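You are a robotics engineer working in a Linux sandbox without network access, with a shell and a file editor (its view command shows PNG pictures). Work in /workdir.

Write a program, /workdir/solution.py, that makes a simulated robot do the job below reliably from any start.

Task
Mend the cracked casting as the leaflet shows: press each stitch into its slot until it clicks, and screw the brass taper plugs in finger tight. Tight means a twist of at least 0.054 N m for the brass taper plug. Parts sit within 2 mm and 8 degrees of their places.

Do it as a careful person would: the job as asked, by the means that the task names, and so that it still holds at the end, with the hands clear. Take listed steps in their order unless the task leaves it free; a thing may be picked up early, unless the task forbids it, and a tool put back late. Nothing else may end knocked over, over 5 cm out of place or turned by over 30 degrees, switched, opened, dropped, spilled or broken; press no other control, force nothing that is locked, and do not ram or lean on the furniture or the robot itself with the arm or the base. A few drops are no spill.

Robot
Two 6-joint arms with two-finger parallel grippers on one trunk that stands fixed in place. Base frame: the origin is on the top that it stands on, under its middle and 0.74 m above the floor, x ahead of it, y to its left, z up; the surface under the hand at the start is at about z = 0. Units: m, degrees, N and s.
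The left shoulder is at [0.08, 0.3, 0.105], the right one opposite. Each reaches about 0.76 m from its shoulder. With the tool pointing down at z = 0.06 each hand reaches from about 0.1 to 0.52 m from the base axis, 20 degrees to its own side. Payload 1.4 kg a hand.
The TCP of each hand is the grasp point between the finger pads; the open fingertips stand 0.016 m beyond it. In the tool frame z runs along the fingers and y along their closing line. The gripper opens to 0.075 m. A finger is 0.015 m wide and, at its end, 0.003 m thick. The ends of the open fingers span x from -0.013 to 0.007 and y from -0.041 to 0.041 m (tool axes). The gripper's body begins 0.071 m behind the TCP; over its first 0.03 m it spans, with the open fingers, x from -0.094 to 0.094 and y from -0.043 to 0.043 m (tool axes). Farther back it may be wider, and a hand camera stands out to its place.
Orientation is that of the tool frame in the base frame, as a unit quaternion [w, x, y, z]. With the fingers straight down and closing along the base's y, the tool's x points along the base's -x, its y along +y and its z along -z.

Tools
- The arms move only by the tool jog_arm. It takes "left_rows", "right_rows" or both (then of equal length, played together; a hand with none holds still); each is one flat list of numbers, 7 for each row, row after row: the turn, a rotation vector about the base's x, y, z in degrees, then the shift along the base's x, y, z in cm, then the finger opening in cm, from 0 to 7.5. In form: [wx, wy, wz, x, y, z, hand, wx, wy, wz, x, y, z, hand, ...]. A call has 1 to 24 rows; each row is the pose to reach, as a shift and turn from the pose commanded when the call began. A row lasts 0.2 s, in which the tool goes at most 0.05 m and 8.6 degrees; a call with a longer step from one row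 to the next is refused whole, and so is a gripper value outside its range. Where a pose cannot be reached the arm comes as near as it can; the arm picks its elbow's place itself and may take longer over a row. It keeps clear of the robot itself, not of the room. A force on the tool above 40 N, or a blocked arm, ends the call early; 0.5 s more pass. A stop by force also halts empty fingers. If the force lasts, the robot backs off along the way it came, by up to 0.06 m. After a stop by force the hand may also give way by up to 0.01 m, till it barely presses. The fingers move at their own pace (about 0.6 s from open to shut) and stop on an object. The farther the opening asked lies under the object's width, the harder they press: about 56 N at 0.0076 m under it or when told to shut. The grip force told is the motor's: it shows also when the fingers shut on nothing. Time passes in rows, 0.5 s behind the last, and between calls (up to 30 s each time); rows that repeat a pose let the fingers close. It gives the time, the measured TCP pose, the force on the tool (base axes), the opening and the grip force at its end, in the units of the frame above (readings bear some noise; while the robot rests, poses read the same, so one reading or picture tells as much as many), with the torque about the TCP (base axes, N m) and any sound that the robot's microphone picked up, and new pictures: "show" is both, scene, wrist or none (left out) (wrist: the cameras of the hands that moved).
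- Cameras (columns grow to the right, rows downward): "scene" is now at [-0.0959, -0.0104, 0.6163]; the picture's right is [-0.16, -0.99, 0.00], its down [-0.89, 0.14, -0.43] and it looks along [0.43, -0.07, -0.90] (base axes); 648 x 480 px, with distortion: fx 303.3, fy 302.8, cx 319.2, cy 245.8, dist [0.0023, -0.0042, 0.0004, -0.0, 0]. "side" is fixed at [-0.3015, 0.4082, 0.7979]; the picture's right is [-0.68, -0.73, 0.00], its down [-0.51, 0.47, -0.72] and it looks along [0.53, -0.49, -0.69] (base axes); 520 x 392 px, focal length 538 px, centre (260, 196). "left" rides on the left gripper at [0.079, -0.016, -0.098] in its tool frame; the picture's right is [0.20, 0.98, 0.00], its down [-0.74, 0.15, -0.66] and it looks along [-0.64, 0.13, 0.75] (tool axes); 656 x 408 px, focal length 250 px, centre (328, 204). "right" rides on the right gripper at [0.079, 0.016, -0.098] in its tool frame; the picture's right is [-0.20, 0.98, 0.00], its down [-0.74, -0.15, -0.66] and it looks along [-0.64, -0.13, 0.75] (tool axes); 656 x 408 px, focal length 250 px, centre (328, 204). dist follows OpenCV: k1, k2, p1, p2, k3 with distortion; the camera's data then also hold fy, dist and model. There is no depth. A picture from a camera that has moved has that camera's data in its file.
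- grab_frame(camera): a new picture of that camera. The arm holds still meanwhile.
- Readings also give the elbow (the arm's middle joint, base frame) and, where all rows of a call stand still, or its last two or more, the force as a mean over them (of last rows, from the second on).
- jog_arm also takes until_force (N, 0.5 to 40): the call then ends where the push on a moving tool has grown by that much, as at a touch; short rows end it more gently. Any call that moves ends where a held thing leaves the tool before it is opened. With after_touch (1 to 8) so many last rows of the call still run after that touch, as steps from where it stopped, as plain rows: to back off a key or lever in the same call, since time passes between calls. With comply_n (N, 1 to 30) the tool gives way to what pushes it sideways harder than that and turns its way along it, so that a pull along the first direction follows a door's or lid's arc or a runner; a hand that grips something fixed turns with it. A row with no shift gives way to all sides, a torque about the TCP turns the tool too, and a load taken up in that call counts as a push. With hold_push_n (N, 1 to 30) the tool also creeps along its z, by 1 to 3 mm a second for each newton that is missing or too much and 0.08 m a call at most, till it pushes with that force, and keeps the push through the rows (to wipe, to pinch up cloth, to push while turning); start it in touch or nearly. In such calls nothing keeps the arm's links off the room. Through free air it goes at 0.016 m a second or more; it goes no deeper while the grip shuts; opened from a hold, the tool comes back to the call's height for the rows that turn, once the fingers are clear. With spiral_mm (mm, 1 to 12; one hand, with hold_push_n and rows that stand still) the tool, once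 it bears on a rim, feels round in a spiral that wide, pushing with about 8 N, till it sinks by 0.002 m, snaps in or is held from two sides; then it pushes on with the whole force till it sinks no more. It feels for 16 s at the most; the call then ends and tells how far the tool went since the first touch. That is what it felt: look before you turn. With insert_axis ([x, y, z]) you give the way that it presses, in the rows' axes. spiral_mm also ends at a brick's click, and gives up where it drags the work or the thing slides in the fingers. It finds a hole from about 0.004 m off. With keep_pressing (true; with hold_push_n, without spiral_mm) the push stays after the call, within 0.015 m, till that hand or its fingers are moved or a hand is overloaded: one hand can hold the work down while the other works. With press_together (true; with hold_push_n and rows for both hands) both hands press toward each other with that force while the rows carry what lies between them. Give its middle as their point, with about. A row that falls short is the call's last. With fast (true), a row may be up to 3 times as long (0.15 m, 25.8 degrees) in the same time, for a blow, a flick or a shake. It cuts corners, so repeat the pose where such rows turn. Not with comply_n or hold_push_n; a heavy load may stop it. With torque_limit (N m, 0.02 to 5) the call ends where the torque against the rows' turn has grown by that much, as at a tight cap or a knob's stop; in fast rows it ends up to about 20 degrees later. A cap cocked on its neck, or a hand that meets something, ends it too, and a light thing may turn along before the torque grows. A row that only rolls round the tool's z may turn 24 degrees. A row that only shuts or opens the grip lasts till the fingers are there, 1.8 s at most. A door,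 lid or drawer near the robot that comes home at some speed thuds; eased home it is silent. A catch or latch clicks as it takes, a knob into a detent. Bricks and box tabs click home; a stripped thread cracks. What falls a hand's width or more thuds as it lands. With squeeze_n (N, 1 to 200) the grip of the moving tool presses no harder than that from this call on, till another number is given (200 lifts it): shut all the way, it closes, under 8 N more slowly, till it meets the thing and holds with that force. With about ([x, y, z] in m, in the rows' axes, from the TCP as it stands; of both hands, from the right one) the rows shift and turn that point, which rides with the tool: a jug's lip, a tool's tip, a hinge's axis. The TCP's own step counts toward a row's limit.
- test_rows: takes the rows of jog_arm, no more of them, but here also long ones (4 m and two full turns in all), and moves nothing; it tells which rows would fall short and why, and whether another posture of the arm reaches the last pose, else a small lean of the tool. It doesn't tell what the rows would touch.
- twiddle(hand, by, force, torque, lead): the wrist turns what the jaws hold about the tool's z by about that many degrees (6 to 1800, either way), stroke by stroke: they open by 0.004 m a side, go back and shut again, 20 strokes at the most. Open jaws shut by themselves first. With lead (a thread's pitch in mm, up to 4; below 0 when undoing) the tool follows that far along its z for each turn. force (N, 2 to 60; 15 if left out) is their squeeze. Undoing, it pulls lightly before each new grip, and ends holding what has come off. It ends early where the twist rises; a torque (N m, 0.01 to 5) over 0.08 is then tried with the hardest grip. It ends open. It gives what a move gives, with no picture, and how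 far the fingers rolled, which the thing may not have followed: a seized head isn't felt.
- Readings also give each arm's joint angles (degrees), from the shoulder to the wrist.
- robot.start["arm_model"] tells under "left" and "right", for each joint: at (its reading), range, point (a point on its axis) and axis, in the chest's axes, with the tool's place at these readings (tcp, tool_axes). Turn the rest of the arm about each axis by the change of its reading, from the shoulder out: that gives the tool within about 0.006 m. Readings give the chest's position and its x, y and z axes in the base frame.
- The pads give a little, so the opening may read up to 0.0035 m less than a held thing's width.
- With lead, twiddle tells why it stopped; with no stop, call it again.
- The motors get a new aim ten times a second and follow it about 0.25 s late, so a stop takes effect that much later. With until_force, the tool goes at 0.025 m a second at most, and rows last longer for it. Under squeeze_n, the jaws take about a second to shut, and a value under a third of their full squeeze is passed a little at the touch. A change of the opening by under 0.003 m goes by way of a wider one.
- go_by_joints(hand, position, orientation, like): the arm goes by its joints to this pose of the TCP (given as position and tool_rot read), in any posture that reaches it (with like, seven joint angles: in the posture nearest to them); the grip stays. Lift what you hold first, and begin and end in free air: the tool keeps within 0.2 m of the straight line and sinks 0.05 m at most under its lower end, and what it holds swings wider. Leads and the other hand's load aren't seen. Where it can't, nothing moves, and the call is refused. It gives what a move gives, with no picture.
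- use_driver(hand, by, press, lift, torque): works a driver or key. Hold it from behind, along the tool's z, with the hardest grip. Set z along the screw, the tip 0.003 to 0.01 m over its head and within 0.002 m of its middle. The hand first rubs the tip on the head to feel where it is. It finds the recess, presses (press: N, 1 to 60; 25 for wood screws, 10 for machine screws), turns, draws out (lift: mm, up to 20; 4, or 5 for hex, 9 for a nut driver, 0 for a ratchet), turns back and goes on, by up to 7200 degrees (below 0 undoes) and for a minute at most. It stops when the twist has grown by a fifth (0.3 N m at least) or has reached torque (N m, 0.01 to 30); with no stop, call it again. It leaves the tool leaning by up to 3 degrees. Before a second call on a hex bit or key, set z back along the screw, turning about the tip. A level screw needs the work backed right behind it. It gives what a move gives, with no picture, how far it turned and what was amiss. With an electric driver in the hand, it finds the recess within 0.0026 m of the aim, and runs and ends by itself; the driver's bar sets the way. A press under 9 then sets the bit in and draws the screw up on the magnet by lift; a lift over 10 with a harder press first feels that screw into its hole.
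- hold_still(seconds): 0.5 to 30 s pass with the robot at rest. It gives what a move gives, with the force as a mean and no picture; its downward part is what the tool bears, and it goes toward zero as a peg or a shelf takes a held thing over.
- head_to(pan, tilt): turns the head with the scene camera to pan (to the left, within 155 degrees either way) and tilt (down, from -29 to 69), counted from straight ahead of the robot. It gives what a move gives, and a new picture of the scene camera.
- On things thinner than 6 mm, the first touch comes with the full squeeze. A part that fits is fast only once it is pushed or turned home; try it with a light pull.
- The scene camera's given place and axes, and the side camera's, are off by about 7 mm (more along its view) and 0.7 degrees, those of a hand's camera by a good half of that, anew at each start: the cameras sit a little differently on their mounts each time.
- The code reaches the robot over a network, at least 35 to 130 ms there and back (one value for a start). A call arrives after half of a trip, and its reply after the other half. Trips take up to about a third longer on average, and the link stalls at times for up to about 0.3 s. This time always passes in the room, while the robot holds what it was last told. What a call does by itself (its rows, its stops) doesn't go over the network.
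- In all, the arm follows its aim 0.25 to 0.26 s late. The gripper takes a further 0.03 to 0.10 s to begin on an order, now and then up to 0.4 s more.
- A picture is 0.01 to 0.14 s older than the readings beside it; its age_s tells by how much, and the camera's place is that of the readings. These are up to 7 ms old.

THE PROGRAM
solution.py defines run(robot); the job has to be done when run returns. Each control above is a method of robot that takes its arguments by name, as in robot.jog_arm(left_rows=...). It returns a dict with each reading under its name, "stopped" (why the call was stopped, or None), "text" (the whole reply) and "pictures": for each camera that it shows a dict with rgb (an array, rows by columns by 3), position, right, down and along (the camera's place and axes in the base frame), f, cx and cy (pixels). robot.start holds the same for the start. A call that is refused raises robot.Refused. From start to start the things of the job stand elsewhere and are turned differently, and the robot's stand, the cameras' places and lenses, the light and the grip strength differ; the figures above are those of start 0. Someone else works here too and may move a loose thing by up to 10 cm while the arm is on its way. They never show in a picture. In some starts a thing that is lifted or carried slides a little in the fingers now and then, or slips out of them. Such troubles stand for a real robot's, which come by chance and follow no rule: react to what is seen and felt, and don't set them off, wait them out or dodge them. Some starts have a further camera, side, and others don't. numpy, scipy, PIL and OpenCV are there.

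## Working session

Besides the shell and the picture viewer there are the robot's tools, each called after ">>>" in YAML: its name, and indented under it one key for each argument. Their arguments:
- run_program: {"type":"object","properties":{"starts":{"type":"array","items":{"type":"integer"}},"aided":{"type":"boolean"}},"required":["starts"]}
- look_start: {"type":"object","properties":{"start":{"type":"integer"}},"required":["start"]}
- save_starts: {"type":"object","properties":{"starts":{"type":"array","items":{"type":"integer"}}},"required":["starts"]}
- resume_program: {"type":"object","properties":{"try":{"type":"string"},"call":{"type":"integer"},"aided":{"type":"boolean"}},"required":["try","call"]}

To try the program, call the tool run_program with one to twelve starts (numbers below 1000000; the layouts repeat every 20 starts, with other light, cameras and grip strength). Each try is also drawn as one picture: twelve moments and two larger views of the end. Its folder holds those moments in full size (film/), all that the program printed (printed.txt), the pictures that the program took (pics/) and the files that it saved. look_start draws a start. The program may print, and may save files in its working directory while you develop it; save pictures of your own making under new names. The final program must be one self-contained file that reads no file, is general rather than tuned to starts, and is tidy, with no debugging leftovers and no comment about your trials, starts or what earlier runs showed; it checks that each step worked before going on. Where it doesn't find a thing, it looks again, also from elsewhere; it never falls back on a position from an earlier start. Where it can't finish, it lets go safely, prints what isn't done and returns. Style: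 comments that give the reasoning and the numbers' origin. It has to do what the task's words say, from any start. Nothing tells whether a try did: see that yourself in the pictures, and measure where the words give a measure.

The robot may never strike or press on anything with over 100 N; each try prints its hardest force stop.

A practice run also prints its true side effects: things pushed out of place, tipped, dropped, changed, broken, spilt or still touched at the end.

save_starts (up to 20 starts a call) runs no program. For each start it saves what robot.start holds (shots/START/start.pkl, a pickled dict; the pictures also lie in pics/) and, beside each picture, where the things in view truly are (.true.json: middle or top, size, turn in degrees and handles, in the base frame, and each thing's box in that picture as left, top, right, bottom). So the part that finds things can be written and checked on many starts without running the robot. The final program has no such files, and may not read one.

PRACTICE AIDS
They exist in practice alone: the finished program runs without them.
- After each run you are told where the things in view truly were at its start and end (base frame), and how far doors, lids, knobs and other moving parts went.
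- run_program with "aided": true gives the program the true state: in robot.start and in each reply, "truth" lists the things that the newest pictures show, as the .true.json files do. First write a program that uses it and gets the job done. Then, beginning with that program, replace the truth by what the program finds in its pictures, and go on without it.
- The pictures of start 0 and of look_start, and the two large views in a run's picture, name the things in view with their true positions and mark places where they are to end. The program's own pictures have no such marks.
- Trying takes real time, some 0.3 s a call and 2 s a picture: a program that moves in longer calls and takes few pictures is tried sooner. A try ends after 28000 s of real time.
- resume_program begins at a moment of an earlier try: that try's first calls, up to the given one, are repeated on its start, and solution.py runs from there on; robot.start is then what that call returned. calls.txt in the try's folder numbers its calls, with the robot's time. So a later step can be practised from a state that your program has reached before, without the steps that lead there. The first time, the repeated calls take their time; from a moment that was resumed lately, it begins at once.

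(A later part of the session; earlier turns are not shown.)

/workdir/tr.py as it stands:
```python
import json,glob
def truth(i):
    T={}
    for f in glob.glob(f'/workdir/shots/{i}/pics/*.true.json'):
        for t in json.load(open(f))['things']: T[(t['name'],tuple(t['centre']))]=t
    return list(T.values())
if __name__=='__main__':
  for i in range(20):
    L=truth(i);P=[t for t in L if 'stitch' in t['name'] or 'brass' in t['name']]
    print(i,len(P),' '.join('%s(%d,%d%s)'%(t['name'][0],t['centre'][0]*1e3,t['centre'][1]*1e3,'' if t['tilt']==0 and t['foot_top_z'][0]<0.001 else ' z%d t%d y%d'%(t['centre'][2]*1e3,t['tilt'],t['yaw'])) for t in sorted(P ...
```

```bash
cd /workdir; cat runs/021_start7/notes.txt | cut -c1-190 | sed -n 1,260p
```

```text
   22 casting right 228 228 [-6.4 -3.5 -0.3 -0.4 -3.3  0.6]
   26 casting right 164 164 [ 0.   1.  -0.8  0.3 -0.1  0. ]
   31 casting right 189 190 [ 1.4  1.  -0.  -0.2 -0.3 -0.1]
   36 casting right 120 120 [-0.9 -1.2  0.6  0.  -0.  -0. ]
   42 casting right 228 228 [ 0.4 -0.8 -0.2  0.2 -0.2  0.1]
   46 casting right 228 228 [-0.5  1.7 -0.9 -0.2 -0.1  0. ]
   64 casting left 67 69 [-15.2 -27.1  -2.5  -0.7  -3.9   0.2]
   69 casting left 215 220 [-0.9 -2.4 -1.  -0.3 -0.1 -0.4]
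   74 casting left 226 228 [ 1.   1.4  0.7 -0.1  0.1  0.5]
   79 casting left 14 14 [0. 0. 0. 0. 0. 0.]
   83 casting left 188 188 [ 0.   3.6  1.   0.1 -0.5  0.1]
   87 casting left 0 0 [0. 0. 0. 0. 0. 0.]
   95 casting right 42 42 [ 1.2 -0.6  1.1 -0.3 -0.3 -0.1]
  100 casting right 23 24 [0. 0. 0. 0. 0. 0.]
  104 casting right 163 164 [-0.8 -0.2  0.   0.2 -0.2 -0.1]
  108 casting right 0 0 [0. 0. 0. 0. 0. 0.]
  114 casting right 0 0 [0. 0. 0. 0. 0. 0.]
  120 casting right 166 167 [-0.6  0.3 -1.5 -0.3  0.1 -0.1]
  126 casting right 132 133 [-0.2  0.3 -0.1  0.1  0.  -0.2]
  133 casting right 72 72 [ 0.6 -0.5  0.1 -0.   0.1 -0.1]
  137 casting right 0 0 [0. 0. 0. 0. 0. 0.]
  137 survey 12 [('plug', np.float64(0.84)), ('plug', np.float64(0.8)), ('plug', np.float64(0.8)), ('medium', np.float64(0.8)), ('long', np.float64(0.8)), ('medium', np.float64(0.79)), ('sho
  150 casting left 0 0 [0. 0. 0. 0. 0. 0.]
  154 casting left 179 179 [-1.7  1.7  0.3  0.4 -0.3 -0. ]
  158 casting left 0 0 [0. 0. 0. 0. 0. 0.]
  162 casting left 121 127 [ 1.1  0.4  0.5  0.4 -0.6 -0.2]
  162 survey 16 [('long', np.float64(0.85)), ('plug', np.float64(0.84)), ('medium', np.float64(0.82)), ('plug', np.float64(0.82)), ('medium', np.float64(0.82)), ('short', np.float64(0.8)), (
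  174 casting right 12 12 [0. 0. 0. 0. 0. 0.]
  178 casting right 126 126 [-0.2 -0.6  0.4 -0.  -0.1  0.2]
  184 casting right 82 83 [ 0.2 -0.2  0.  -0.3 -0.2  0.1]
  188 casting right 0 0 [0. 0. 0. 0. 0. 0.]
  188 survey 20 [('long', np.float64(0.85)), ('plug', np.float64(0.84)), ('medium', np.float64(0.83)), ('plug', np.float64(0.82)), ('plug', np.float64(0.82)), ('medium', np.float64(0.82)), (
  188 DUMP fill0.pkl call 93
  188 MOVE 0 long left True 26.0 [307.7 200.9  26.4  -7.6 -13.4 -57.8] [289.9 -90.6  50.3   0.1 -15.    0.4]
  205 casting left 66 228 [0. 0. 0. 0. 0. 0.]
  205 refind long 0.93 [ 0.9 -0.2 -0.5 -0.1 -0.3 -0.1] 82 84 | me [307.6 202.1   8.1] true [315. 210.   9.] y-148 t0
  208    settled [ 0.2 -0.8  0.4 -0.1 -0.1  0. ] 0.7
  213    settled [ 0.   0.2 -0.4 -0.1 -0.1  0. ] 0
  214 gripped 8.8 | me [307.6 202.1   8.1] true [315. 210.   9.] y-148 t0
  221 casting left 192 196 [-1.  -1.2 -0.1  0.1 -0.1  0.2]
  221 watch 0.89 46 54 [ 0.4  0.   0.4 -0.1  0.3  0.4] [  -8.     0.   -24.6  -23.     0.2 -178.1] | me [ 287.3 -102.3   63. ] true [294. -94.  62.] y-91 t0
  225    settled [ 0.2 -0.5  0.2 -0.1 -0.2 -0. ] 0.7
  226    reply stopped in row 5 (left hand): the force on the tool changed by as much as was asked; the commanded pose now lies on the row's line, as far along as the tool got None
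  227 casting left 170 172 [ 0.6  0.8 -0.5 -0.1 -0.1 -0. ]
  227 watch 0.86 44 54 [ 1.1  0.2 -1.  -0.1  0.3 -0.1] [  -7.2    0.3  -25.9  -22.5    0.3 -178.2] | me [289.1 -99.2  32.5] true [295. -91.  33.] y-90 t0
  232    settled [ 0.6 -0.8  0.8 -0.4 -0.3  0.1] 0.7
  233 casting left 150 154 [-0.8 -0.4 -0.7  0.   0.2  0.1]
  233 watch 0.88 45 54 [-0.1 -0.1  0.  -0.  -0.1 -0.1] [  -7.3    0.2  -25.9  -22.7    0.3 -178.3] | me [286.5 -90.   33.5] true [292. -82.  33.] y-90 t1
  233 miss [-1.8  0.7 -1.5 -0.4 -0.6 -0.3]
  236    settled [ 0.3 -0.7  0.3 -0.3 -0.3  0.2] 0.7
  237 casting left 150 155 [-0.1  0.1 -0.1 -0.1 -0.1  0.1]
  237 watch 0.88 44 54 [-0.  -0.   0.  -0.  -0.  -0.1] [  -7.3    0.2  -25.8  -22.8    0.3 -178.4] | me [287.8 -89.8  34.8] true [294. -81.  35.] y-90 t1
  237 miss [-0.4  0.9 -0.2 -0.4 -0.1 -0.3]
  241    settled [ 1.6 -1.1  1.3 -0.5 -0.3  0.3] 0.7
  242 casting left 150 160 [ 0.6  0.2  0.2 -0.   0.1 -0.1]
  242 watch 0.89 42 54 [ 0.1 -0.   0.  -0.   0.1 -0.1] [  -7.2    0.1  -25.8  -22.6    0.3 -178.5] | me [287.1 -89.1  34. ] true [293. -81.  34.] y-90 t1
  242 miss [-1.1  1.5 -1.1 -0.5 -0.2 -0.2]
  244    reply stopped in row 4 (left hand): the force on the tool changed by as much as was asked; the commanded pose now lies on the row's line, as far along as the tool got None
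  244 casting left 148 153 [ 0.4  0.3  0.5  0.  -0.1  0. ]
  244 watch 0.89 41 54 [-0.1 -0.1 -0.  -0.  -0.1 -0.1] [ -7.4   0.1 -25.8  22.8  -0.3 178.5] | me [287.5 -89.8  33.7] true [293. -81.  34.] y-90 t0
  244 depth -1.2 tips 8.9
  247 casting left 166 172 [-0.4 -0.5 -0.8 -0.1 -0.   0.1]
  247 watch 0.89 45 54 [-0.6 -0.1  0.2 -0.  -0.7 -0.2] [ -7.9  -0.1 -25.4  23.8  -0.3 178.2] | me [284.9 -86.8  39.4] true [291. -78.  39.] y-90 t1
  250    settled [ 0.4 -0.5 -1.  -0.2 -0.3  0. ] 0.7
  252    reply stopped in row 6 (left hand): the force on the tool changed by as much as was asked; the commanded pose now lies on the row's line, as far along as the tool got None
  253 casting left 172 174 [ 1.   0.4  0.4  0.1 -0.1 -0.1]
  253 watch 0.88 45 54 [ 1.8  0.6 -1.3 -0.1  0.8  0.3] [  -6.5    0.5  -27.2  -22.5    0.5 -178.5] | me [290.5 -99.3  32.6] true [295. -91.  34.] y-90 t0
  258    settled [ 1.7 -1.9 -0.3 -0.7 -0.6  0.1] 0.7
  259 casting left 155 165 [-1.  -0.3 -0.5 -0.  -0.   0.1]
  259 watch 0.86 46 54 [-0.  -0.   0.  -0.   0.1 -0.1] [  -6.5    0.5  -27.1  -22.4    0.5 -178.6] | me [285.2 -88.7  34.8] true [290. -81.  36.] y-90 t1
  259 miss [-3.   2.  -0.2 -0.8 -0.5 -0.3]
  262    settled [ 0.1 -0.9  1.7 -0.3 -0.3  0. ] 0.7
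  263 casting left 149 154 [-0.2 -0.2 -0.1 -0.  -0.   0.1]
  263 watch 0.87 43 54 [ 0.  -0.1  0.  -0.   0.1 -0.2] [ -6.5   0.4 -27.1  22.2  -0.5 178.4] | me [287.8 -89.7  33.3] true [292. -81.  34.] y-90 t1
  263 miss [-0.4  0.9 -1.7 -0.4 -0.2 -0.3]
  267    settled [ 1.6 -2.4  2.9 -0.5 -0.6 -0.3] 0.7
  268 casting left 157 161 [ 0.  -0.1 -0.2 -0.  -0.1  0.2]
  268 watch 0.87 43 54 [ 0.  -0.   0.  -0.   0.1 -0.1] [ -6.4   0.4 -27.1  22.   -0.5 178.4] | me [286.6 -88.1  32.1] true [291. -80.  33.] y-90 t1
  268 miss [-1.7  2.5 -2.9 -0.6 -0.4  0.1]
  269    reply stopped in row 4 (left hand): the force on the tool changed by as much as was asked; the commanded pose now lies on the row's line, as far along as the tool got None
  270 casting left 150 154 [-0.1 -0.1  0.7  0.2 -0.  -0.1]
  270 watch 0.88 44 54 [-0.  -0.1  0.  -0.  -0.1 -0.1] [ -6.5   0.3 -27.   22.   -0.5 178.2] | me [287.4 -89.7  33. ] true [292. -81.  34.] y-90 t1
  270 depth -0.5 tips 9.9
  272 casting left 171 175 [ 0.2  0.2 -0.3 -0.  -0.1 -0.1]
  272 watch 0.87 43 54 [-1.1 -0.3  1.  -0.  -0.3 -0.1] [ -7.2   0.  -25.8  22.5  -0.5 178.1] | me [284.6 -87.1  41.5] true [290. -78.  41.] y-90 t1
  276    settled [ 0.7 -0.9  0.3 -0.2 -0.4 -0.1] 0.7
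  278    reply stopped in row 5 (left hand): the force on the tool changed by as much as was asked; the commanded pose now lies on the row's line, as far along as the tool got None
  279 casting left 169 173 [ 1.   0.5 -0.2  0.   0.1 -0.1]
  279 watch 0.87 47 55 [ 2.   0.7 -1.6 -0.1  0.9  0.8] [  -5.7    0.7  -27.9  -21.1    0.8 -178.5] | me [290.4 -97.8  32.6] true [294. -90.  34.] y-89 t1
  283    settled [ 1.3 -0.   0.2 -0.1 -0.5  0.2] 0.7
  284 casting left 155 156 [-1.3 -0.7 -0.1  0.1  0.   0.3]
  284 watch 0.86 41 54 [-0.1 -0.3  0.  -0.  -0.  -0.7] [ -5.8   0.5 -27.8  21.2  -0.7 178.3] | me [286.3 -91.4  34.9] true [290. -83.  37.] y-91 t2
  284 miss [-3.  -0.8 -0.1 -0.1 -0.5 -1.2]
  288    settled [ 1.3 -0.7  1.  -0.2 -0.4  0.2] 0.7
  289 casting left 150 156 [-0.2  0.  -0.2 -0.1  0.1 -0.1]
  289 watch 0.87 42 54 [-0.  -0.1  0.  -0.   0.1 -0.3] [ -5.8   0.4 -27.8  21.   -0.7 178. ] | me [287.7 -89.8  33.9] true [292. -82.  35.] y-90 t2
  289 miss [-1.6  0.8 -1.2 -0.3 -0.4 -0.4]
  292    settled [ 1.3  0.   0.7 -0.2 -0.3  0. ] 0.7
  293 casting left 148 155 [ 0.6  0.7 -0.2 -0.1  0.  -0.1]
  293 watch 0.86 40 53 [ 0.2 -0.1  0.1 -0.   0.3 -0.1] [ -5.5   0.3 -27.8  20.5  -0.7 178. ] | me [288.6 -90.   34.2] true [292. -82.  36.] y-89 t2
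  293 miss [-0.6  0.6 -0.8 -0.2  0.   0. ]
  295    reply stopped in row 6 (left hand): the force on the tool changed by as much as was asked; the commanded pose now lies on the row's line, as far along as the tool got None
  296 casting left 150 151 [-0.2 -0.6  0.5  0.2 -0.2  0.1]
  296 watch 0.86 43 54 [ 0.   0.1  0.  -0.   0.1  0.1] [ -5.5   0.4 -27.8  20.4  -0.7 178.1] | me [288.2 -91.   32.3] true [292. -83.  34.] y-89 t2
  296 depth 0.2 tips 10.4
  298 casting left 172 174 [ 0.6  0.4  0.3  0.   0.  -0. ]
  298 watch 0.86 46 54 [-0.8 -0.2  0.6 -0.1 -0.5 -0. ] [ -6.2   0.2 -27.   21.2  -0.8 178. ] | me [286.8 -88.2  42.3] true [291. -80.  43.] y-89 t2
  302    settled [ 0.9  0.3  0.2 -0.  -0.8  0. ] 0.7
  304    reply stopped in row 6 (left hand): the force on the tool changed by as much as was asked; the commanded pose now lies on the row's line, as far along as the tool got None
  305 casting left 170 175 [ 0.7  0.2 -0.6 -0.1 -0.1  0. ]
  305 watch 0.84 48 54 [ 0.2  0.4 -0.7 -0.1  0.4  1. ] [  -6.2    0.7  -27.7  -20.6    1.1 -178.6] | me [286.7 -99.6  32.5] true [291. -92.  34.] y-89 t0
  309    settled [ 1.6  0.2  0.5 -0.3 -0.5  0.1] 0.7
  310 casting left 155 156 [-0.8 -0.3 -0.3  0.1  0.1  0.1]
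  310 watch 0.86 51 54 [-0.1 -0.1  0.  -0.   0.  -0.1] [  -6.3    0.6  -27.7  -20.6    1.2 -178.6] | me [284.5 -90.9  34.3] true [289. -83.  36.] y-90 t1
  310 miss [-2.8 -0.3 -0.7 -0.3 -0.7 -0.2]
  314    settled [ 2.4 -1.   2.1 -0.3 -0.7  0.2] 0.7
  315 casting left 153 162 [ 0.3  0.4 -0.4 -0.1  0.  -0.1]
  315 watch 0.85 48 54 [ 0.  -0.1  0.  -0.   0.1 -0.3] [ -6.2   0.5 -27.7  20.5  -1.2 178.7] | me [284.9 -89.1  32.7] true [290. -81.  34.] y-90 t1
  315 miss [-2.3  1.6 -2.3 -0.4 -0.6 -0.3]
  319    settled [ 1.5 -0.8  1.2 -0.2 -0.6  0.1] 0.7
  320 casting left 153 158 [-0.  -0.2  0.3  0.  -0.1  0.1]
  320 watch 0.87 47 54 [ 0.  -0.1  0.  -0.   0.  -0.2] [ -6.2   0.4 -27.6  20.4  -1.2 178.5] | me [285.5 -89.9  34.2] true [290. -82.  36.] y-90 t1
  320 miss [-1.8  0.7 -0.8 -0.3 -0.5 -0.5]
  322    reply stopped in row 6 (left hand): the force on the tool changed by as much as was asked; the commanded pose now lies on the row's line, as far along as the tool got None
  323 casting left 152 153 [-0.1 -0.4  0.4  0.1  0.   0. ]
  323 watch 0.87 47 54 [ 0.1  0.1  0.  -0.   0.1  0.1] [ -6.1   0.5 -27.6  20.2  -1.2 178.6] | me [285.7 -90.4  31.9] true [290. -82.  33.] y-90 t1
  323 depth 0.6 tips 10.4
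  325 casting left 173 177 [-0.8 -0.1 -0.2 -0.  -0.1 -0. ]
  325 watch 0.87 49 54 [-1.2 -0.2  1.1 -0.  -0.6  0.2] [ -7.1   0.3 -26.3  21.2  -1.4 178.7] | me [283.7 -87.1  42.7] true [290. -79.  43.] y-90 t1
  328    settled [ 1.2 -1.   0.1 -0.1 -0.8  0.3] 0.7
  330    reply stopped in row 7 (left hand): the force on the tool changed by as much as was asked; the commanded pose now lies on the row's line, as far along as the tool got None
  331 casting left 173 175 [ 1.4  1.   0.2  0.1 -0.1 -0. ]
  331 watch 0.91 50 54 [ 0.1  0.1 -0.2 -0.1  0.2  0.2] [  -7.     0.5  -26.5  -20.8    1.5 -178.6] | me [289.1 -99.9  32.5] true [295. -92.  33.] y-90 t1
  336    settled [ 1.  -0.   1.8 -0.4 -0.8  0. ] 0.7
  337 casting left 150 153 [-0.8 -0.4 -1.  -0.1  0.2  0.1]
  337 watch 0.90 51 54 [-0.1 -0.1  0.  -0.   0.  -0.1] [  -7.1    0.4  -26.5  -20.8    1.5 -178.8] | me [285.9 -89.8  32.3] true [292. -82.  33.] y-90 t0
  337 miss [-2.4 -0.2 -2.7 -0.5 -1.  -0.2]
  341    settled [ 1.5 -0.9  1.2 -0.3 -0.5  0.1] 0.7
  342 casting left 161 162 [ 1.3  0.6 -0.2 -0.1 -0.1 -0.2]
  342 watch 0.91 49 54 [ 0.  0.  0. -0.  0.  0.] [  -7.1    0.4  -26.5  -20.8    1.5 -178.7] | me [287.9 -88.   33.7] true [294. -80.  34.] y-90 t1
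  342 miss [-0.4  1.7 -1.3 -0.3 -0.5  0.1]
  345    settled [ 2.  -2.7  2.8 -0.7 -0.7 -0. ] 0.7
  346 casting left 161 166 [ 0.6  0.2 -0.   0.   0.  -0.1]
  346 watch 0.91 48 54 [ 0.   0.   0.  -0.   0.1  0.1] [  -7.1    0.4  -26.5  -20.6    1.6 -178.7] | me [286.6 -86.5  32.3] true [292. -78.  33.] y-90 t0
  346 miss [-1.7  3.2 -2.7 -0.6 -0.6  0.1]
  348    reply stopped in row 6 (left hand): the force on the tool changed by as much as was asked; the commanded pose now lies on the row's line, as far along as the tool got None
  349 casting left 154 162 [ 0.  -0.1  0.5 -0.  -0.1 -0. ]
  349 watch 0.91 47 54 [ 0.1  0.   0.  -0.   0.  -0. ] [  -7.     0.5  -26.5  -20.6    1.6 -178.7] | me [288.1 -88.7  32.5] true [294. -80.  33.] y-90 t0
  349 depth -0.0 tips 9.5
  351 casting left 169 174 [-0.5 -0.4 -0.3  0.1 -0.   0.1]
  351 watch 0.92 46 54 [-0.8 -0.3  0.8 -0.1 -0.3 -0.3] [ -7.7   0.2 -25.5  21.1  -1.6 178.5] | me [286.3 -87.6  42.3] true [293. -79.  42.] y-90 t0
  355    settled [ 1.1 -0.9  2.  -0.1 -0.8 -0.3] 0.7
  356    reply stopped in row 5 (left hand): the force on the tool changed by as much as was asked; the commanded pose now lies on the row's line, as far along as the tool got None
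  358 casting left 168 173 [ 1.   0.5  0.  -0.1 -0.  -0.2]
  358 watch 0.92 47 54 [ 1.5  0.4 -1.5 -0.   0.3  0.1] [ -6.6   0.6 -27.3  20.6  -1.7 178.7] | me [288.8 -98.2  32.5] true [294. -90.  34.] y-90 t0
  362    settled [ 0.9 -0.9  1.1 -0.3 -0.6 -0.2] 0.7
  363 casting left 156 156 [-1.6 -0.6 -0.1  0.1  0.   0.3]
  363 watch 0.90 47 54 [-0.1 -0.1  0.  -0.  -0.  -0.2] [ -6.6   0.5 -27.3  20.7  -1.6 178.5] | me [285.4 -91.3  33.9] true [291. -83.  35.] y-90 t1
  363 miss [-2.9  0.3 -1.1 -0.3 -0.7 -0.4]
  366    settled [ 1.1 -0.5  1.4 -0.2 -0.7  0.1] 0.7
  368 casting left 153 153 [ 0.6  0.2  0.3 -0.1 -0.  -0.1]
  368 watch 0.91 48 54 [ 0.1  0.1  0.  -0.   0.1  0.1] [ -6.6   0.5 -27.3  20.5  -1.7 178.6] | me [287.5 -90.6  33.9] true [293. -82.  35.] y-90 t1
  368 miss [-0.8  1.  -1.1 -0.3 -0.5  0. ]
  371    settled [ 1.7 -1.8  2.7 -0.5 -0.6  0. ] 0.7
  372 casting left 150 154 [ 0.3  0.3 -0.6 -0.   0.  -0.1]
  372 watch 0.90 48 54 [-0.1  0.   0.  -0.  -0.   0.1] [ -6.6   0.5 -27.2  20.6  -1.7 178.7] | me [286.6 -89.4  31.7] true [292. -81.  33.] y-90 t0
  372 miss [-1.7  2.3 -3.3 -0.5 -0.7  0.1]
  375 casting left 148 149 [ 0.1 -0.2  0.8  0.1 -0.1 -0. ]
  375 watch 0.90 49 54 [-0.1  0.1  0.  -0.  -0.   0.1] [ -6.6   0.6 -27.2  20.6  -1.8 178.8] | me [288.5 -90.1  28.2] true [294. -82.  29.] y-90 t1
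  375 depth 4.3 tips 10.1
  379 casting left 217 224 [-0.6 -0.4 -0.3  0.1 -0.2 -0.1]
  383    settled [ 0.6 -1.8  3.4 -0.6 -0.8  0.1] 0.7
  386    reply stopped in row 11 (left hand): the force on the tool changed by as much as was asked; the commanded pose now lies on the row's line, as far along as the tool got snap
  386 pressed 14 [-0.4  1.7 -0.1 -0.1  0.4  0. ]
  387 DUMP fill1.pkl call 248
  387 MOVE 1 medium right True 26.0 [ 184.1 -146.7   25.4   -0.3    0.1  145.1] [ 284.8 -132.6   49.3    0.    -0.     0.4]
  406 casting right 143 145 [-0.4 -1.6 -0.1 -0.4  0.6 -0. ]
  406 refind medium 0.87 [ 1.2  0.7 -1.   0.1  0.2  1.4] 47 60 | me [ 180.7 -142.7    7.6] true [ 186. -134.    9.] y-125 t0
  409    settled [ 0.5 -1.5  0.  -0.   0.1 -0.2] 0.7
  415    settled [ 1.3 -1.7  0.3  0.2 -0.  -0.3] 0.7
  416 gripped 8.8 | me [ 180.7 -142.7    7.6] true [ 186. -134.    9.] y-124 t0
  425 casting right 232 245 [-0.4  0.1 -0.2  0.1 -0.3 -0.3]
  425 watch 0.93 34 36 [-1.5 -0.4 -2.1 -0.   0.1 -0.4] [  4.2  -0.4 -27.4  -0.    0.1  -0.4] | me [ 287.3 -141.1   57.5] true [ 292. -132.   59.] y91 t1
  429    settled [ 0.7 -1.5  1.   0.3 -0.3 -0.1] 0.7
  431    reply stopped in row 7 (right hand): the force on the tool changed by as much as was asked; the commanded pose now lies on the row's line, as far along as the tool got None
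  432 casting right 225 238 [-0.2 -1.3 -0.4  0.1 -0.   0.3]
  432 watch 0.94 31 34 [-0.8  0.3  0.9 -0.  -0.   0.5] [  3.4  -0.  -26.5  -0.    0.1   0.1] | me [ 288.4 -140.8   32.5] true [ 294. -132.   33.] y90 t0
  436    settled [ 1.  -0.8  2.4  0.2 -0.5  0. ] 0.7
  437 casting right 221 228 [-0.9  0.9 -0.3 -0.   0.2 -0.1]
  437 watch 0.95 32 35 [ 0.  -0.1 -0.   0.  -0.  -0.1] [  3.4  -0.1 -26.5  -0.    0.   -0. ] | me [ 288.4 -131.    32.3] true [ 294. -122.   33.] y90 t0
  437 miss [-2.2  1.5 -2.7 -0.2  0.6  0. ]
  441    settled [ 0.  -1.   1.5  0.2 -0.4 -0. ] 0.7
  442 casting right 220 228 [ 0.   0.2 -0.2 -0.  -0.  -0. ]
  442 watch 0.95 33 35 [ 0.1  0.   0.  -0.  -0.1  0.1] [  3.5  -0.  -26.5  -0.   -0.1   0.1] | me [ 290.5 -131.5   33.2] true [ 296. -123.   34.] y90 t0
  442 miss [-0.1  1.  -1.8 -0.1  0.3  0.1]
  446    settled [-0.2 -1.8  1.   0.1 -0.3 -0.2] 0.7
  447 casting right 216 228 [-0.   0.1 -0.1 -0.  -0.1 -0. ]
  447 watch 0.95 32 35 [ 0.  0. -0. -0. -0.  0.] [  3.5  -0.  -26.5  -0.   -0.1   0.1] | me [ 290.8 -130.7   34. ] true [ 296. -122.   35.] y90 t0
  447 miss [ 0.3  1.9 -1.  -0.1  0.1  0.3]
  448    reply stopped in row 6 (right hand): the force on the tool changed by as much as was asked; the commanded pose now lies on the row's line, as far along as the tool got None
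  449 casting right 220 228 [ 0.6 -1.6  0.2  0.   0.1  0.3]
  449 watch 0.95 32 34 [-0.   0.  -0.   0.  -0.   0.1] [  3.5   0.  -26.5  -0.   -0.1   0.2] | me [ 289.4 -130.6   31.9] true [ 295. -122.   33.] y90 t0
  449 depth 0.6 tips 9.7
  451 casting right 219 234 [ 0.6  0.4 -0.2 -0.1 -0.3 -0. ]
  451 watch 0.95 33 35 [-0.  -0.   0.1 -0.  -0.2  0. ] [  3.5  -0.  -26.4  -0.   -0.3   0.2] | me [ 289.9 -128.9   42.1] true [ 295. -120.   43.] y90 t0
  455    settled [ 1.1 -1.3  0.3  0.3 -0.4 -0.1] 0.7
  457    reply stopped in row 7 (right hand): the force on the tool changed by as much as was asked; the commanded pose now lies on the row's line, as far along as the tool got None
  458 casting right 229 238 [-0.4 -0.7 -0.2  0.2 -0.1  0. ]
  458 watch 0.93 32 34 [-0.4  0.1  0.7  0.  -0.2  0.1] [  3.1   0.1 -25.7  -0.   -0.5   0.2] | me [ 288.3 -140.9   32.5] true [ 294. -132.   33.] y90 t0
  463    settled [ 0.  -0.7  0.9  0.1 -0.4  0.1] 0.7
  464 casting right 215 228 [-1.   1.  -0.4  0.   0.1 -0.2]
  464 watch 0.96 32 35 [ 0.  -0.   0.   0.  -0.  -0.1] [  3.1   0.1 -25.7  -0.   -0.5   0.1] | me [ 289.3 -130.8   33.8] true [ 295. -122.   34.] y90 t0
  464 miss [-1.3  1.7 -1.2 -0.1  0.4  0.1]
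  467    settled [ 0.2 -2.2  0.3  0.1 -0.4 -0.3] 0.7
  468 casting right 216 228 [ 0.3 -0.1 -0.1 -0.1 -0.   0. ]
  468 watch 0.96 30 33 [ 0.   0.1 -0.   0.  -0.   0. ] [  3.1   0.1 -25.7  -0.   -0.6   0.2] | me [ 290.5 -130.3   34.7] true [ 296. -122.   35.] y90 t0
  468 miss [-0.   2.2 -0.3  0.   0.3  0.3]
  472    settled [ 0.3 -1.8  0.6  0.2 -0.4 -0.3] 0.7
  473 casting right 216 228 [-0.2  0.2 -0.3 -0.   0.  -0. ]
  473 watch 0.96 31 34 [ 0.  -0.   0.   0.  -0.   0.1] [  3.2   0.1 -25.7  -0.   -0.6   0.2] | me [ 289.9 -130.7   34.1] true [ 296. -122.   34.] y90 t0
  473 miss [-0.7  1.9 -0.9 -0.2  0.4  0.4]
  475    reply stopped in row 6 (right hand): the force on the tool changed by as much as was asked; the commanded pose now lies on the row's line, as far along as the tool got None
  476 casting right 216 230 [ 0.5 -0.9  0.8 -0.  -0.   0.2]
  476 watch 0.96 32 34 [-0.1  0.  -0.   0.   0.   0.1] [  3.1   0.1 -25.7  -0.   -0.6   0.3] | me [ 290.9 -129.6   32.5] true [ 297. -121.   33.] y90 t0
  476 depth -0.0 tips 8.9
  478 casting right 213 231 [ 0.6  0.  -0.8  0.  -0.   0. ]
  478 watch 0.96 32 33 [ 0.2 -0.  -0.2  0.  -0.   0.1] [  3.3   0.1 -25.9   0.   -0.6   0.4] | me [ 289.5 -129.5   39.2] true [ 295. -121.   39.] y90 t1
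  482    settled [ 1.  -1.1  0.7  0.1 -0.3 -0.1] 0.7
  484    reply stopped in row 6 (right hand): the force on the tool changed by as much as was asked; the commanded pose now lies on the row's line, as far along as the tool got None
  484 casting right 223 239 [-0.5  0.   0.3 -0.  -0.  -0. ]
  484 watch 0.95 31 33 [-0.1  0.   0.3  0.  -0.2 -0. ] [  3.2   0.2 -25.7   0.   -0.9   0.4] | me [ 288.1 -139.9   32.5] true [ 294. -131.   33.] y90 t0
  489    settled [ 0.4 -1.2  0.7  0.1 -0.3 -0.1] 0.7
  490 casting right 218 228 [-0.6  0.3 -0.4  0.2  0.1 -0.1]
  490 watch 0.95 32 32 [ 0.1  0.   0.  -0.  -0.1  0.1] [  3.2   0.2 -25.7   0.   -0.9   0.5] | me [ 290.4 -131.    33.9] true [ 296. -123.   34.] y90 t0
  490 miss [-1.1  1.5 -1.1 -0.3  0.3  0.2]
  494    settled [ 1.8 -0.   1.   0.3 -0.5  0.2] 0.7
  495 casting right 213 228 [-0.2 -0.2 -0.3 -0.  -0.1 -0.2]
  495 watch 0.95 33 34 [-0.  -0.1 -0.   0.  -0.  -0.3] [  3.2   0.1 -25.7   0.   -1.    0.1] | me [ 289.4 -133.    33.7] true [ 295. -124.   34.] y89 t0
  495 miss [-2.2 -0.5 -1.3 -0.3  0.3 -0.3]
  498    settled [ 0.2 -0.7  1.5  0.2 -0.3  0.1] 0.7
  499 casting right 214 231 [ 0.6  0.5  0.1  0.  -0.1  0. ]
  499 watch 0.96 32 34 [ 0.   0.  -0.   0.  -0.   0.1] [  3.2   0.1 -25.7   0.   -1.    0.2] | me [ 291.8 -131.4   33.6] true [ 297. -123.   34.] y90 t0
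  499 miss [ 0.2  1.1 -1.4 -0.2  0.3 -0.1]
  502 casting right 216 228 [-0.1 -0.8  0.3  0.  -0.1  0.1]
  502 watch 0.95 28 34 [ 0.1  0.   0.  -0.  -0.   0.1] [  3.3   0.1 -25.7   0.   -1.    0.3] | me [ 290.7 -132.3   28.4] true [ 296. -124.   28.] y90 t0
  502 depth 4.1 tips 8.9
  506 casting right 231 252 [ 0.7 -0.7 -0.7 -0.2 -0.2  0.1]
  510    settled [ 0.8 -2.1  1.2  0.4 -0.5 -0.3] 0.7
  512    reply stopped in row 10 (right hand): the force on the tool changed by as much as was asked; the commanded pose now lies on the row's line, as far along as the tool got snap
  512 pressed 14 [-1.1  3.7 -0.4  0.   0.6 -0.4]
  514 DUMP fill2.pkl call 340
  514 MOVE 2 medium right True 26.0 [194.3  98.1  25.4  -0.4   0.3  51. ] [ 262.6 -174.8   49.3    0.    -0.     0.4]
  520 casting right 0 0 [0. 0. 0. 0. 0. 0.]
  520 refind medium 0.95 [ 0.9  0.2  0.6  0.  -0.3  0.2] 59 60 | me [205.4 110.8   9. ] true [212. 119.   9.] y-39 t0
  524    settled [-0.2  0.5 -1.2  0.1  0.1 -0.1] 0.7
  527    settled [-0.2 -0.  -0.3 -0.   0.   0.1] 0
  528 gripped 8.8 | me [205.4 110.8   9. ] true [212. 120.   9.] y-39 t0
  534 casting right 270 274 [-0.3 -0.1  0.   0.1 -0.3 -0.1]
  534 watch 0.71 15 19 [-0.4  0.1 -0.1 -0.  -0.1  0.6] [ 15.8   0.1 -25.4  -0.   -0.1   0.6] | me [ 277.4 -186.7   62.2] true [ 282. -178.   63.] y-89 t0
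  538    settled [ 0.7  0.2  0.6  0.1 -0.2 -0.1] 0.7
```

```bash
cd /workdir; cat t26.py t27.py t25.py dev.py; ls runs; ls runs/021_start7 | head -30; ls runs/021_start7/pics | wc -l
```

```text
import sys,glob,json
from solution import *
from dev import show,pic
def views(run):
    P=pickle.load(open(f'runs/{run}/pics.pkl','rb'))
    F=[f for f in sorted(glob.glob(f'runs/{run}/pics/*.png'),key=lambda f:int(f.split('/')[-1].split('_')[0])) if 'scene' not in f and '/000_' not in f]
    assert len(F)==len(P),(len(F),len(P))
    for d,f in zip(P,F): d['file']=f
    return P
def view_of(d):
    p=dict(d['pic']);p['rgb']=cv2.imread(d['file'])[:,:,::-1].copy();return View(p,d['tool']@d['mount']),p['rgb']
def overlay(rgb,v,items,box,z=4):
    x0,y0,x1,y1=box;im=cv2.resize(rgb[y0:y1,x0:x1],None,fx=z,fy=z,interpolation=cv2.INTER_CUBIC)
    for shape,frame in items:
        pts,out=shape.contour(v,frame);px=v.project(carry(frame,pts));a,ok=find_edges(v,shape,px,out,2)
        for p,o,aa,k in zip(px,out,a,ok):
            cv2.circle(im,tuple(np.int32((p-[x0,y0]+0.5)*z)),1,(0,255,0) if k and abs(aa)<0.8 else (255,0,255) if k else (0,0,0),-1)
    return im
if __name__=='__main__':
    P=views('021_start9');job=undump('runs/021_start9/fill5.pkl',None);B=job.bench
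    d=[d for d in P if d['t']>609][0];v,rgb=view_of(d)
    v=v.behind([carry(d['tool'],p) for s in(-1,1) for p in finger_pieces(d['gap'],s)])
    shapes=[mouths(PLACES[6:])]+[part_shape(k,p-Z_AXIS*SLOT_DEPTH) for k,p in PLACES[:5]]
    fit=fit_pose([(v,s) for s in shapes],B.casting,spread(10,3),(8,5,3,2,2));print(fit.matched,fit.in_sight)
    show([overlay(rgb,v,[(s,fit.frame) for s in shapes],(130,60,560,330),3)],1)
from t26 import *
import solution as S
np.set_printoptions(precision=2)
for run,t0 in (('021_start9',[201,295,468,523,574]),('021_start7',[387,514,568,614,662])):
    P=views(run);B=undump(f'runs/{run}/fill5.pkl',None).bench;res={}
    for d in P:
        n=sum(d['t']>t for t in t0)
        if n==0: continue
        v,rgb=view_of(d)
        v=v.behind([carry(d['tool'],p) for s in(-1,1) for p in finger_pieces(d['gap'],s)])
        M=mouths(PLACES[n+1:]);fit=fit_pose([(v,M)],B.casting,spread(3,1),(5,3,2,2))
        if fit.matched<60: continue
        for k,(kind,p) in enumerate(PLACES[:n]):
            sh=part_shape(kind,p-Z_AXIS*SLOT_DEPTH);pts,out=sh.contour(v,fit.frame);px=v.project(carry(fit.frame,pts));a,ok=find_edges(v,sh,px,out,3)
            if ok.sum()<24: continue
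            f=lambda q:(v.project(carry(fit.frame,pts+q[:3]+q[3]*sh.normals))*out).sum(1)[ok]
            e0,J=slopes(f,4);J=J[:,[0,1,3]];x=np.linalg.lstsq(J,a[ok],rcond=None)[0];r=a[ok]-J@x
            ray=fit.frame[:3,3]+p-v.camera[:3,3]
            res.setdefault(k,[]).append(np.r_[x/MM,r.std(),norm(ray)/MM,ray[:2]/-ray[2]])
    for k,r in res.items():
        r=np.array(r);A=np.zeros((2*len(r),3));A[::2,0]=1;A[1::2,1]=1;A[:,2]=r[:,5:7].ravel()
        print(run,k,len(r),np.median(r,0)[:5],r.std(0)[:3],'xyz',np.linalg.lstsq(A,r[:,:2].ravel(),rcond=None)[0],'r vs dist',np.polyfit(r[:,4]/250,r[:,2],1))
from lib import *
import lib,time,sys,pickle
from tr import truth
np.set_printoptions(precision=0,suppress=True,linewidth=170)
KIND={'long stitch':'long','medium stitch':'medium','short stitch':'short','brass taper plug':'plug'}
class R:
    start=pickle.load(open('shots/0/start.pkl','rb'))
def refused(self,path):
    out=set();b=arm_base(self.side)
    for k,q in enumerate(path):
        P=carry(links(q,self.side)[0],BODY_POINTS)
        if distance_to_rod(P,0*Z_AXIS,Z_AXIS)<0.033 or distance_to_rod(P,b*[1,1,0],b)<0.062: out.add(k)
    return out
Hand.refused=refused
def frame_of(t,k,flip=1):
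    a=t['yaw']*DEG;c=np.array(t['centre'])
    if t['tilt']<45: Rm=rot_z(a+(30 if k=='plug' else 90)*DEG)
    elif k=='plug': Rm=rot_z(a+np.pi/2*flip)@rot_x(np.pi/2)
    elif c[2]<0.01: Rm=rot_z(a+np.pi/2)@rot_x(np.pi/2*flip)
    else: Rm=rot_z(a)@rot_y(np.pi/2*flip)
    F=on_table(k,Rm);return shifted(F,np.r_[c[:2],t['foot_top_z'][0]])
def bench_of(i,run=None):
    T=truth(i)
    if run:
        from t20 import views_of
        S,V,B,T=views_of(run);B.blocks=find_blocks(V);B.bare=find_bare_spots(V);B.parts=find_parts(B,V);return B
def tell(m,frame):
    T=frame@m.grasp.tool;T2=m.target@m.grasp.tool;p=lambda T:np.arcsin(-T[2,0])/DEG
    return '%s%s%d%s'%(m.hand.name[0],'xyz'[np.argmax(abs(m.grasp.closing))],p(T),'t' if m.opening-m.grasp.width<0.01 else '')+('' if m.final else '>%d@%d,%d'%(p(T2),*m.target[:2,3]/MM))
def play(B,hands):
    for idx,(kind,_) in enumerate(PLACES):
        part=B.loose(kind)[0];L=[];t=time.time()
        for n in range(4):
            m=Planner(B,hands,part,idx).next_move(part.frame)
            if m is None: L.append('NONE%s'%(part.middle()/MM));break
            L.append(tell(m,part.frame))
            if m.final: break
            u=up_axis(m.target);F=m.target;part.frame=shifted(on_table(kind,rot(np.cross(F[:3,:3]@u,Z_AXIS))@F[:3,:3]),part_box(kind,F).frame[:3,3]*[1,1,0])
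        part.place=idx;part.frame=place_frame(B,idx,0.016 if kind!='plug' else 0.0135)
        print(kind[0]+':'+' '.join(L)+('(%.0fs)'%(time.time()-t) if time.time()-t>3 else ''),end=' | ')
    print()
if __name__=='__main__':
  for r in ['018_start10']+['019_start%d'%i for i in (20,22,23,24,34)]:
    B=bench_of(0,r);print(r,len(B.bare),end=' ');play(B,[Hand(R,'right'),Hand(R,'left')])
from kin import *
def cam_pose(c): return pose(c['position'],np.array([c['right'],c['down'],c['along']]).T)
def Kof(c): return np.array([[c['f'],0,c['cx']],[0,c.get('fy',c['f']),c['cy']],[0,0,1.]])
def rect(c,T,z,x0,x1,y0,y1,res):
    # rows: x descending, cols: y descending
    Ti=np.linalg.inv(T);A=np.array([[0,-res,x1],[-res,0,y1],[0,0,z],[0,0,1.]])
    H=Kof(c)@Ti[:3]@A
    return cv2.warpPerspective(c['rgb'],H,(int((y1-y0)/res),int((x1-x0)/res)),flags=cv2.INTER_CUBIC|cv2.WARP_INVERSE_MAP)
def show(ims,cols,name='v/a.png'):
    ims=list(ims)
    h=max(i.shape[0] for i in ims);w=max(i.shape[1] for i in ims)
    ims=[cv2.copyMakeBorder(i if i.ndim==3 else cv2.cvtColor(i,cv2.COLOR_GRAY2RGB),0,h-i.shape[0]+2,0,w-i.shape[1]+2,0) for i in ims]
    while len(ims)%cols: ims.append(ims[0]*0)
    cv2.imwrite(name,np.vstack([np.hstack(ims[i:i+cols]) for i in range(0,len(ims),cols)])[:,:,::-1])
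from scipy.optimize import least_squares
def nominal_mount(side):
    # mean over starts
    a=np.array([-0.6424,0.1330*side,0.7547]);r=np.array([0.2030*side,0.9792,0]);a/=np.linalg.norm(a);r-=a*(a@r);r/=np.linalg.norm(r)
    return pose([0.0790,-0.016*side,-0.0983],np.array([r,np.cross(a,r),a]).T)
F=249.6;CC=np.array([328,204.])
def proj(T,P,f=F,c=CC):
    Q=(P-T[:3,3])@T[:3,:3]
    return Q[...,:2]/Q[...,2:]*f+c
def bump(T,d): return pose(T[:3,3]+d[:3],rv(d[3:6])@T[:3,:3])
def sample(img,p):
    p=np.asarray(p,np.float32)
    return cv2.remap(img,p[...,0],p[...,1],cv2.INTER_CUBIC,borderMode=cv2.BORDER_REPLICATE)
def edges(g,p,n,w):
    s=np.arange(-w-1.5,w+1.6,0.5)
    v=sample(g,p[:,None]+s[None,:,None]*n[:,None])
    d=v[:,4:]-v[:,:-4];s=s[2:-2]
    i=np.argmax(d[:,1:-1]*(1-0.3*np.abs(s[1:-1])/w),1)+1;k=np.arange(len(p))
    a,b,c=d[k,i-1],d[k,i],d[k,i+1]
    o=s[i]+0.25*np.clip((a-c)/np.minimum(a-2*b+c,-1e-6),-1.5,1.5)
    return o,b,v[k,np.maximum(i-1,0)],v[k,np.minimum(i+5,v.shape[1]-1)]
LIN=np.where(np.arange(256)/255<0.04045,np.arange(256)/255/12.92,((np.arange(256)/255+0.055)/1.055)**2.4).astype('f')
def lum(rgb): return LIN[rgb]@np.array([.3,.59,.11],'f')*255
import json
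def pic(path):
    c=json.load(open(path.replace('.png','.json')));c['rgb']=cv2.imread(path)[:,:,::-1].copy();return c
002_start0
003_start0
003_start10
003_start3
003_start7
004_start3
004_start7
005_start7
006_start7
007_start7
008_start7
009_start7
010_start7
011_start7
012_start7
013_start7
014_start7
015_start7
016_start1
016_start11
016_start12
016_start13
016_start14
016_start17
016_start19
016_start2
016_start6
016_start8
017_start0
018_start10
019_start20
019_start22
019_start23
019_start24
019_start25
019_start34
019_start37
019_start38
020_start25
021_start15
021_start7
021_start9
022_start7
023_start7
024_start7
calls.txt
fill0.pkl
fill1.pkl
fill2.pkl
fill3.pkl
fill4.pkl
fill5.pkl
film
film.png
notes.txt
pics
pics.pkl
printed.txt
solution.py
252
```

```bash
cd /workdir; cat e12.py; cat runs/024_start7/notes.txt | cut -c1-170 | head -70; cat runs/024_start7/printed.txt | head -60; tail -5 runs/021_start7/calls.txt | cut -c1-300; python3 tr.py
```

```text
def run(robot):
    h=Hand(robot,'left');h.opening=0;h.adrift=True
    h.jog([raised(h.aim,0.01),raised(h.aim,0.015)]);h.adrift=True;h.anchor()
    np.set_printoptions(precision=2,suppress=True)
    A=h.aim;rng=np.random.default_rng(0)
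    D=[np.r_[rng.uniform(-1.5,1.5,2),0]*MM for k in range(9)]
    for mode in range(4):
        E=[]
        for d in D:
            B=shifted(A,d);q=solve_joints(raised(B,0.008),1)
            if mode==0: aims=[raised(B,z*MM) for z in (8,8,6,4,2,0)]
            if mode==1: aims=[raised(B,z*MM) for z in (8,8,4,0)]
            if mode>=2:
                pre=np.array([0.7,0,0,0,2,2])*DEG*(1 if mode==2 else 1)
                T=links(solve_joints(raised(B,0.012),1)+pre+np.array([0,-1,1,-2*(mode==3),0,0])*DEG*(mode==3),1)[0]
                aims=[T,T]+[raised(B,z*MM) for z in (8,6,4,2,0)]
            h.jog(aims);s,t=difference(h.read,B);E.append(np.r_[s/MM,t/DEG])
        note('mode',mode,np.mean(E,0),np.std(E,0));note(np.array(E)[:,:3].T)
  251 mode 0 [-1.15  1.33  0.09  0.54  0.41 -0.  ] [0.48 0.46 0.88 0.11 0.08 0.12]
  251 [[-1.21 -0.92 -1.14 -2.42 -1.03 -1.05 -0.77 -1.09 -0.69]
 [ 1.79  1.35  0.56  2.01  0.89  1.39  1.3   1.77  0.88]
 [ 0.7   1.1  -0.4  -1.6   0.7   1.3   0.   -0.6  -0.4 ]]
  263 mode 1 [-1.54  1.63 -0.83  0.64  0.53 -0.01] [0.33 0.37 1.48 0.17 0.14 0.07]
  263 [[-1.71 -1.52 -2.24 -1.42 -1.53 -0.95 -1.37 -1.69 -1.39]
 [ 1.99  2.35  1.46  1.31  1.29  1.19  1.6   1.97  1.48]
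 [-1.4  -1.1  -2.3  -1.4  -2.    2.6   0.9  -1.5  -1.3 ]]
  281 mode 2 [-0.71  1.46 -0.7   0.58  0.    0.48] [0.4  0.53 1.83 0.17 0.13 0.11]
  281 [[-1.31 -0.62 -0.84 -0.82 -0.33  0.05 -1.17 -0.49 -0.89]
 [ 1.69  2.25  2.06  0.91  1.29  0.89  1.5   0.67  1.88]
 [-3.   -2.6  -2.6   0.2   0.3   2.5  -0.3   1.2  -2.  ]]
  299 mode 3 [-0.81  1.42  0.92  0.38 -0.17  0.44] [0.48 0.21 0.69 0.1  0.06 0.13]
  299 [[-0.81 -0.52  0.16 -1.72 -1.13 -0.75 -0.77 -0.69 -1.09]
 [ 1.19  1.65  0.96  1.31  1.49  1.59  1.5   1.57  1.48]
 [ 2.1   0.6   1.8   0.5   1.4  -0.2   0.8   1.    0.3 ]]
498 742.0 s jog_arm
499 743.3 s jog_arm
500 744.1 s go_by_joints
501 749.1 s jog_arm
502 751.9 s jog_arm
0 10 b(334,-74) b(345,-296) b(327,-477) b(161,-255 z6 t90 y3) b(125,-222) l(337,109) m(127,45) m(197,-40) s(259,193) s(184,214) | lea(514,-246,-91) win(410,455,-90) dri(240,-420,-90)
1 10 b(199,-314) b(170,-252) b(233,-581) b(383,-139) b(204,-472) l(189,-167) m(186,-83) m(197,-7) s(391,-38) s(382,14) | lea(523,-308,-87) win(460,405,-90)
2 10 b(464,-244) b(424,-227) b(268,-366 z6 t90 y-151) b(242,-415) b(271,-393) l(246,-4) m(414,53) m(205,157) s(446,-1) s(425,172) | dri(216,-282,-77)
3 10 b(350,-195) b(124,-336) b(129,-123) b(129,-11) b(337,-319) l(326,274) m(139,202) m(127,114) s(192,64) s(349,181) | dri(240,-320,-90) lea(529,-140,-96) gro(240,180,-90)
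4 10 b(205,-611) b(335,-237) b(341,-508) b(242,-470 z29 t0 y-56) b(160,-509) l(173,-68) m(272,132) m(185,28) s(360,-293) s(324,151) | lea(523,-302,-87) win(410,405,-90) dri(266,-471,-92)
5 8 b(349,-349) b(411,-187) b(226,-554) l(387,125) m(176,6 z25 t0 y-93) m(396,43) s(358,189) s(260,220) | win(460,455,-90) dri(290,-420,-90) lea(558,-154,-86)
6 10 b(331,-516) b(425,-398) b(225,-484) b(276,-331) b(430,-446) l(368,219) m(440,88) m(247,62) s(239,-214) s(390,-27) | dri(340,-420,-90)
7 10 b(393,-200) b(256,-526) b(375,-505) b(384,-264) b(327,-462) l(315,210) m(212,119) m(186,-134) s(403,-112) s(182,-33) | dri(302,-388,-114) win(460,455,-90)
8 10 b(459,-455) b(240,-607) b(294,-421) b(455,-247) b(304,-645) l(234,-277) m(226,-66) m(305,132) s(338,45 z25 t0 y-93) s(386,96) | win(510,355,-90)
9 10 b(383,-401) b(192,-533) b(354,-600) b(229,-560) b(359,-445) l(199,5) m(177,-85) m(361,93) s(384,-70) s(391,-210) | win(460,355,-90) lea(549,-194,-93)
10 10 b(223,-560) b(310,-344) b(336,-419 z6 t90 y55) b(144,-335) b(173,-430 z6 t90 y87) l(131,-101) m(342,85) m(370,157 z5 t90 y-54) s(140,-24) s(134,-160) | dri(259,-409,-112) win(410,455,-90)
11 10 b(458,-33) b(453,-78) b(235,-276) b(308,-274) b(432,-340) l(227,130) m(354,265) m(244,-4) s(225,-228) s(446,79) | dri(340,-370,-90) gro(359,160,-82)
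12 10 b(415,-347) b(256,1 z6 t90 y17) b(258,-296) b(425,-428) b(278,-421) l(248,202) m(223,48) m(446,-174) s(341,241) s(460,-22) | gro(340,130,-90)
13 10 b(252,-241) b(310,-370) b(455,-350) b(388,-592) b(244,-576) l(438,-152) m(413,-38) m(303,183) s(264,-39) s(221,-76) | win(510,405,-90)
14 10 b(223,-360) b(285,-509) b(452,-330) b(331,-235 z31 t12 y15) b(255,-444 z6 t90 y67) l(244,102) m(357,166) m(264,28) s(248,-66) s(436,-138) | win(510,405,-90)
15 10 b(394,-325) b(371,-398) b(196,-270) b(176,-229) b(241,-531) l(388,146) m(397,-6) m(175,-50) s(205,219) s(359,90) | win(460,455,-90) lea(554,-186,-97)
16 10 b(168,-191) b(367,-514) b(400,-341) b(251,-532) b(371,-280) l(402,85) m(175,29) m(261,202) s(413,10) s(372,15) | win(460,455,-90) dri(290,-420,-90)
17 9 b(160,-485) b(152,-379) b(358,-298) b(202,-366) l(138,-221) m(127,-33) m(334,49) s(352,-73) s(349,-173) | win(410,405,-90) dri(240,-470,-90)
18 10 b(400,-464) b(221,-431) b(354,-404) b(208,-490) b(192,-229) l(348,224) m(369,14) m(206,39) s(224,123 z15 t90 y-113) s(296,204) | win(460,455,-90) dri(290,-420,-90)
19 9 b(362,-496) b(174,-620) b(354,-417) b(130,-499) l(125,-60) m(320,82) m(254,110) s(119,-124) s(154,40) | win(410,355,-90) lea(529,-218,-90)
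```

```bash
cd /workdir; grep -n "" runs/021_start7/notes.txt | cut -c1-190 | tail -32; python3 t26.py
```

```text
339:  669 refind plug 0.86 [ 1.2  0.2 -0.7 -0.4 -0.   3.7] 32 34 | me [ 254.6 -535.4   17.4] true [ 256. -526.   18.] y-21 t0
340:  672    settled [-0.3 -0.5  0.5 -0.1 -0.1 -0.1] 0.7
341:  678    settled [-0.9 -0.  -0.   0.1  0.  -0.2] 0.7
342:  679 gripped 11.0 | me [ 254.6 -535.4   17.4] true [ 256. -526.   18.] y-22 t1
343:  688 casting right 132 211 [-0.  -1.5 -0.   0.1 -1.   0.3]
344:  688 watch 0.76 17 30 [ 0.5 -0.1 -0.5  0.2 -0.4 -0.1] [  0.1  -0.4 -43.3   0.2  -0.4  -0.1] | me [ 308.  -112.    71.4] true [ 314. -103.   73.] y98 t0
345:  691    settled [-0.3 -0.3 -0.1 -0.  -0.1  0. ] 0.7
346:  694    reply stopped in row 8 (right hand): the force on the tool changed by as much as was asked; the commanded pose now lies on the row's line, as far along as the tool got None
347:  694 casting right 136 190 [-0.5  0.   0.3  0.5  0.  -0.1]
348:  694 watch 0.77 21 30 [ 0.2 -0.8  1.7  0.1 -0.4 -0. ] [ -0.6   0.  -41.6   0.3  -0.8  -0.2] | me [ 307.8 -112.1   42. ] true [ 314. -103.   42.] y99 t1
349:  699    settled [ 0.3  1.1  0.7  0.  -0.1 -0. ] 0.7
350:  700 casting right 119 176 [ 0.1  0.1 -1.5  0.  -0.3 -0. ]
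351:  700 watch 0.76 16 31 [ 0.1 -0.8  0.   0.2  0.1  0.2] [ -1.3   0.4 -41.6   0.5  -0.7   0. ] | me [ 292.3 -113.    42.5] true [ 298. -103.   43.] y99 t1
352:  700 miss [-0.2 -1.4 -2.   0.3 -0.3  0.3]
353:  704    settled [ 0.   0.3  0.5  0.1 -0.2 -0.3] 0.7
354:  705 casting right 106 178 [ 0.8  0.9 -0.8 -1.   0.3 -0.2]
355:  705 watch 0.75 17 30 [-0.4  1.2  0.   0.1 -0.1  0.1] [ -0.2  -0.  -41.5   0.6  -0.8   0.1] | me [ 292.4 -110.2   43.2] true [ 298. -102.   45.] y99 t1
356:  705 miss [-0.2  1.1 -1.3  1.4  0.2  0.5]
357:  708    settled [ 1.   0.1  1.1 -0.1  0.  -0.1] 0.7
358:  709 casting right 117 176 [-0.   0.7 -0.1 -1.2  0.7 -0.4]
359:  709 watch 0.75 16 31 [ 0.2 -0.6  0.   0.1  0.   0.1] [ -0.7   0.2 -41.5   0.7  -0.8   0.2] | me [ 291.4 -111.9   43.4] true [ 297. -104.   45.] y98 t1
360:  709 miss [-1.1 -0.8 -1.1  1.2  0.6  0.5]
361:  711    reply stopped in row 6 (right hand): the force on the tool changed by as much as was asked; the commanded pose now lies on the row's line, as far along as the tool got None
362:  712 casting right 110 176 [-0.4  0.2 -0.   0.3 -0.   0.1]
363:  712 watch 0.79 14 31 [-0.2 -1.1 -0.   0.  -0.  -0. ] [ -1.4   1.  -41.5   0.8  -0.9   0.2] | me [ 292.8 -112.    39. ] true [ 298. -103.   40.] y98 t0
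364:  712 depth 3.0 tips 24.7
365:  721 stroke 0 180.0 21.7
366:  722 casting right 134 143 [ 0.3 -0.5 -0.7  0.2 -0.5  0.1]
367:  722 foot 0.83 20.0 21.2 28 44 | me [ 292.3 -111.6   39.2] true [ 298. -103.   40.] y-81 t0
368:  728    settled [ 0.1 -0.2 -0.  -0.1 -0.2  0.1] 0.7
369:  736 stroke 1 180.0 20.5
370:  740    settled [ 0.3  0.3  0.1  0.2  0.  -0.1] 0
122 190
```

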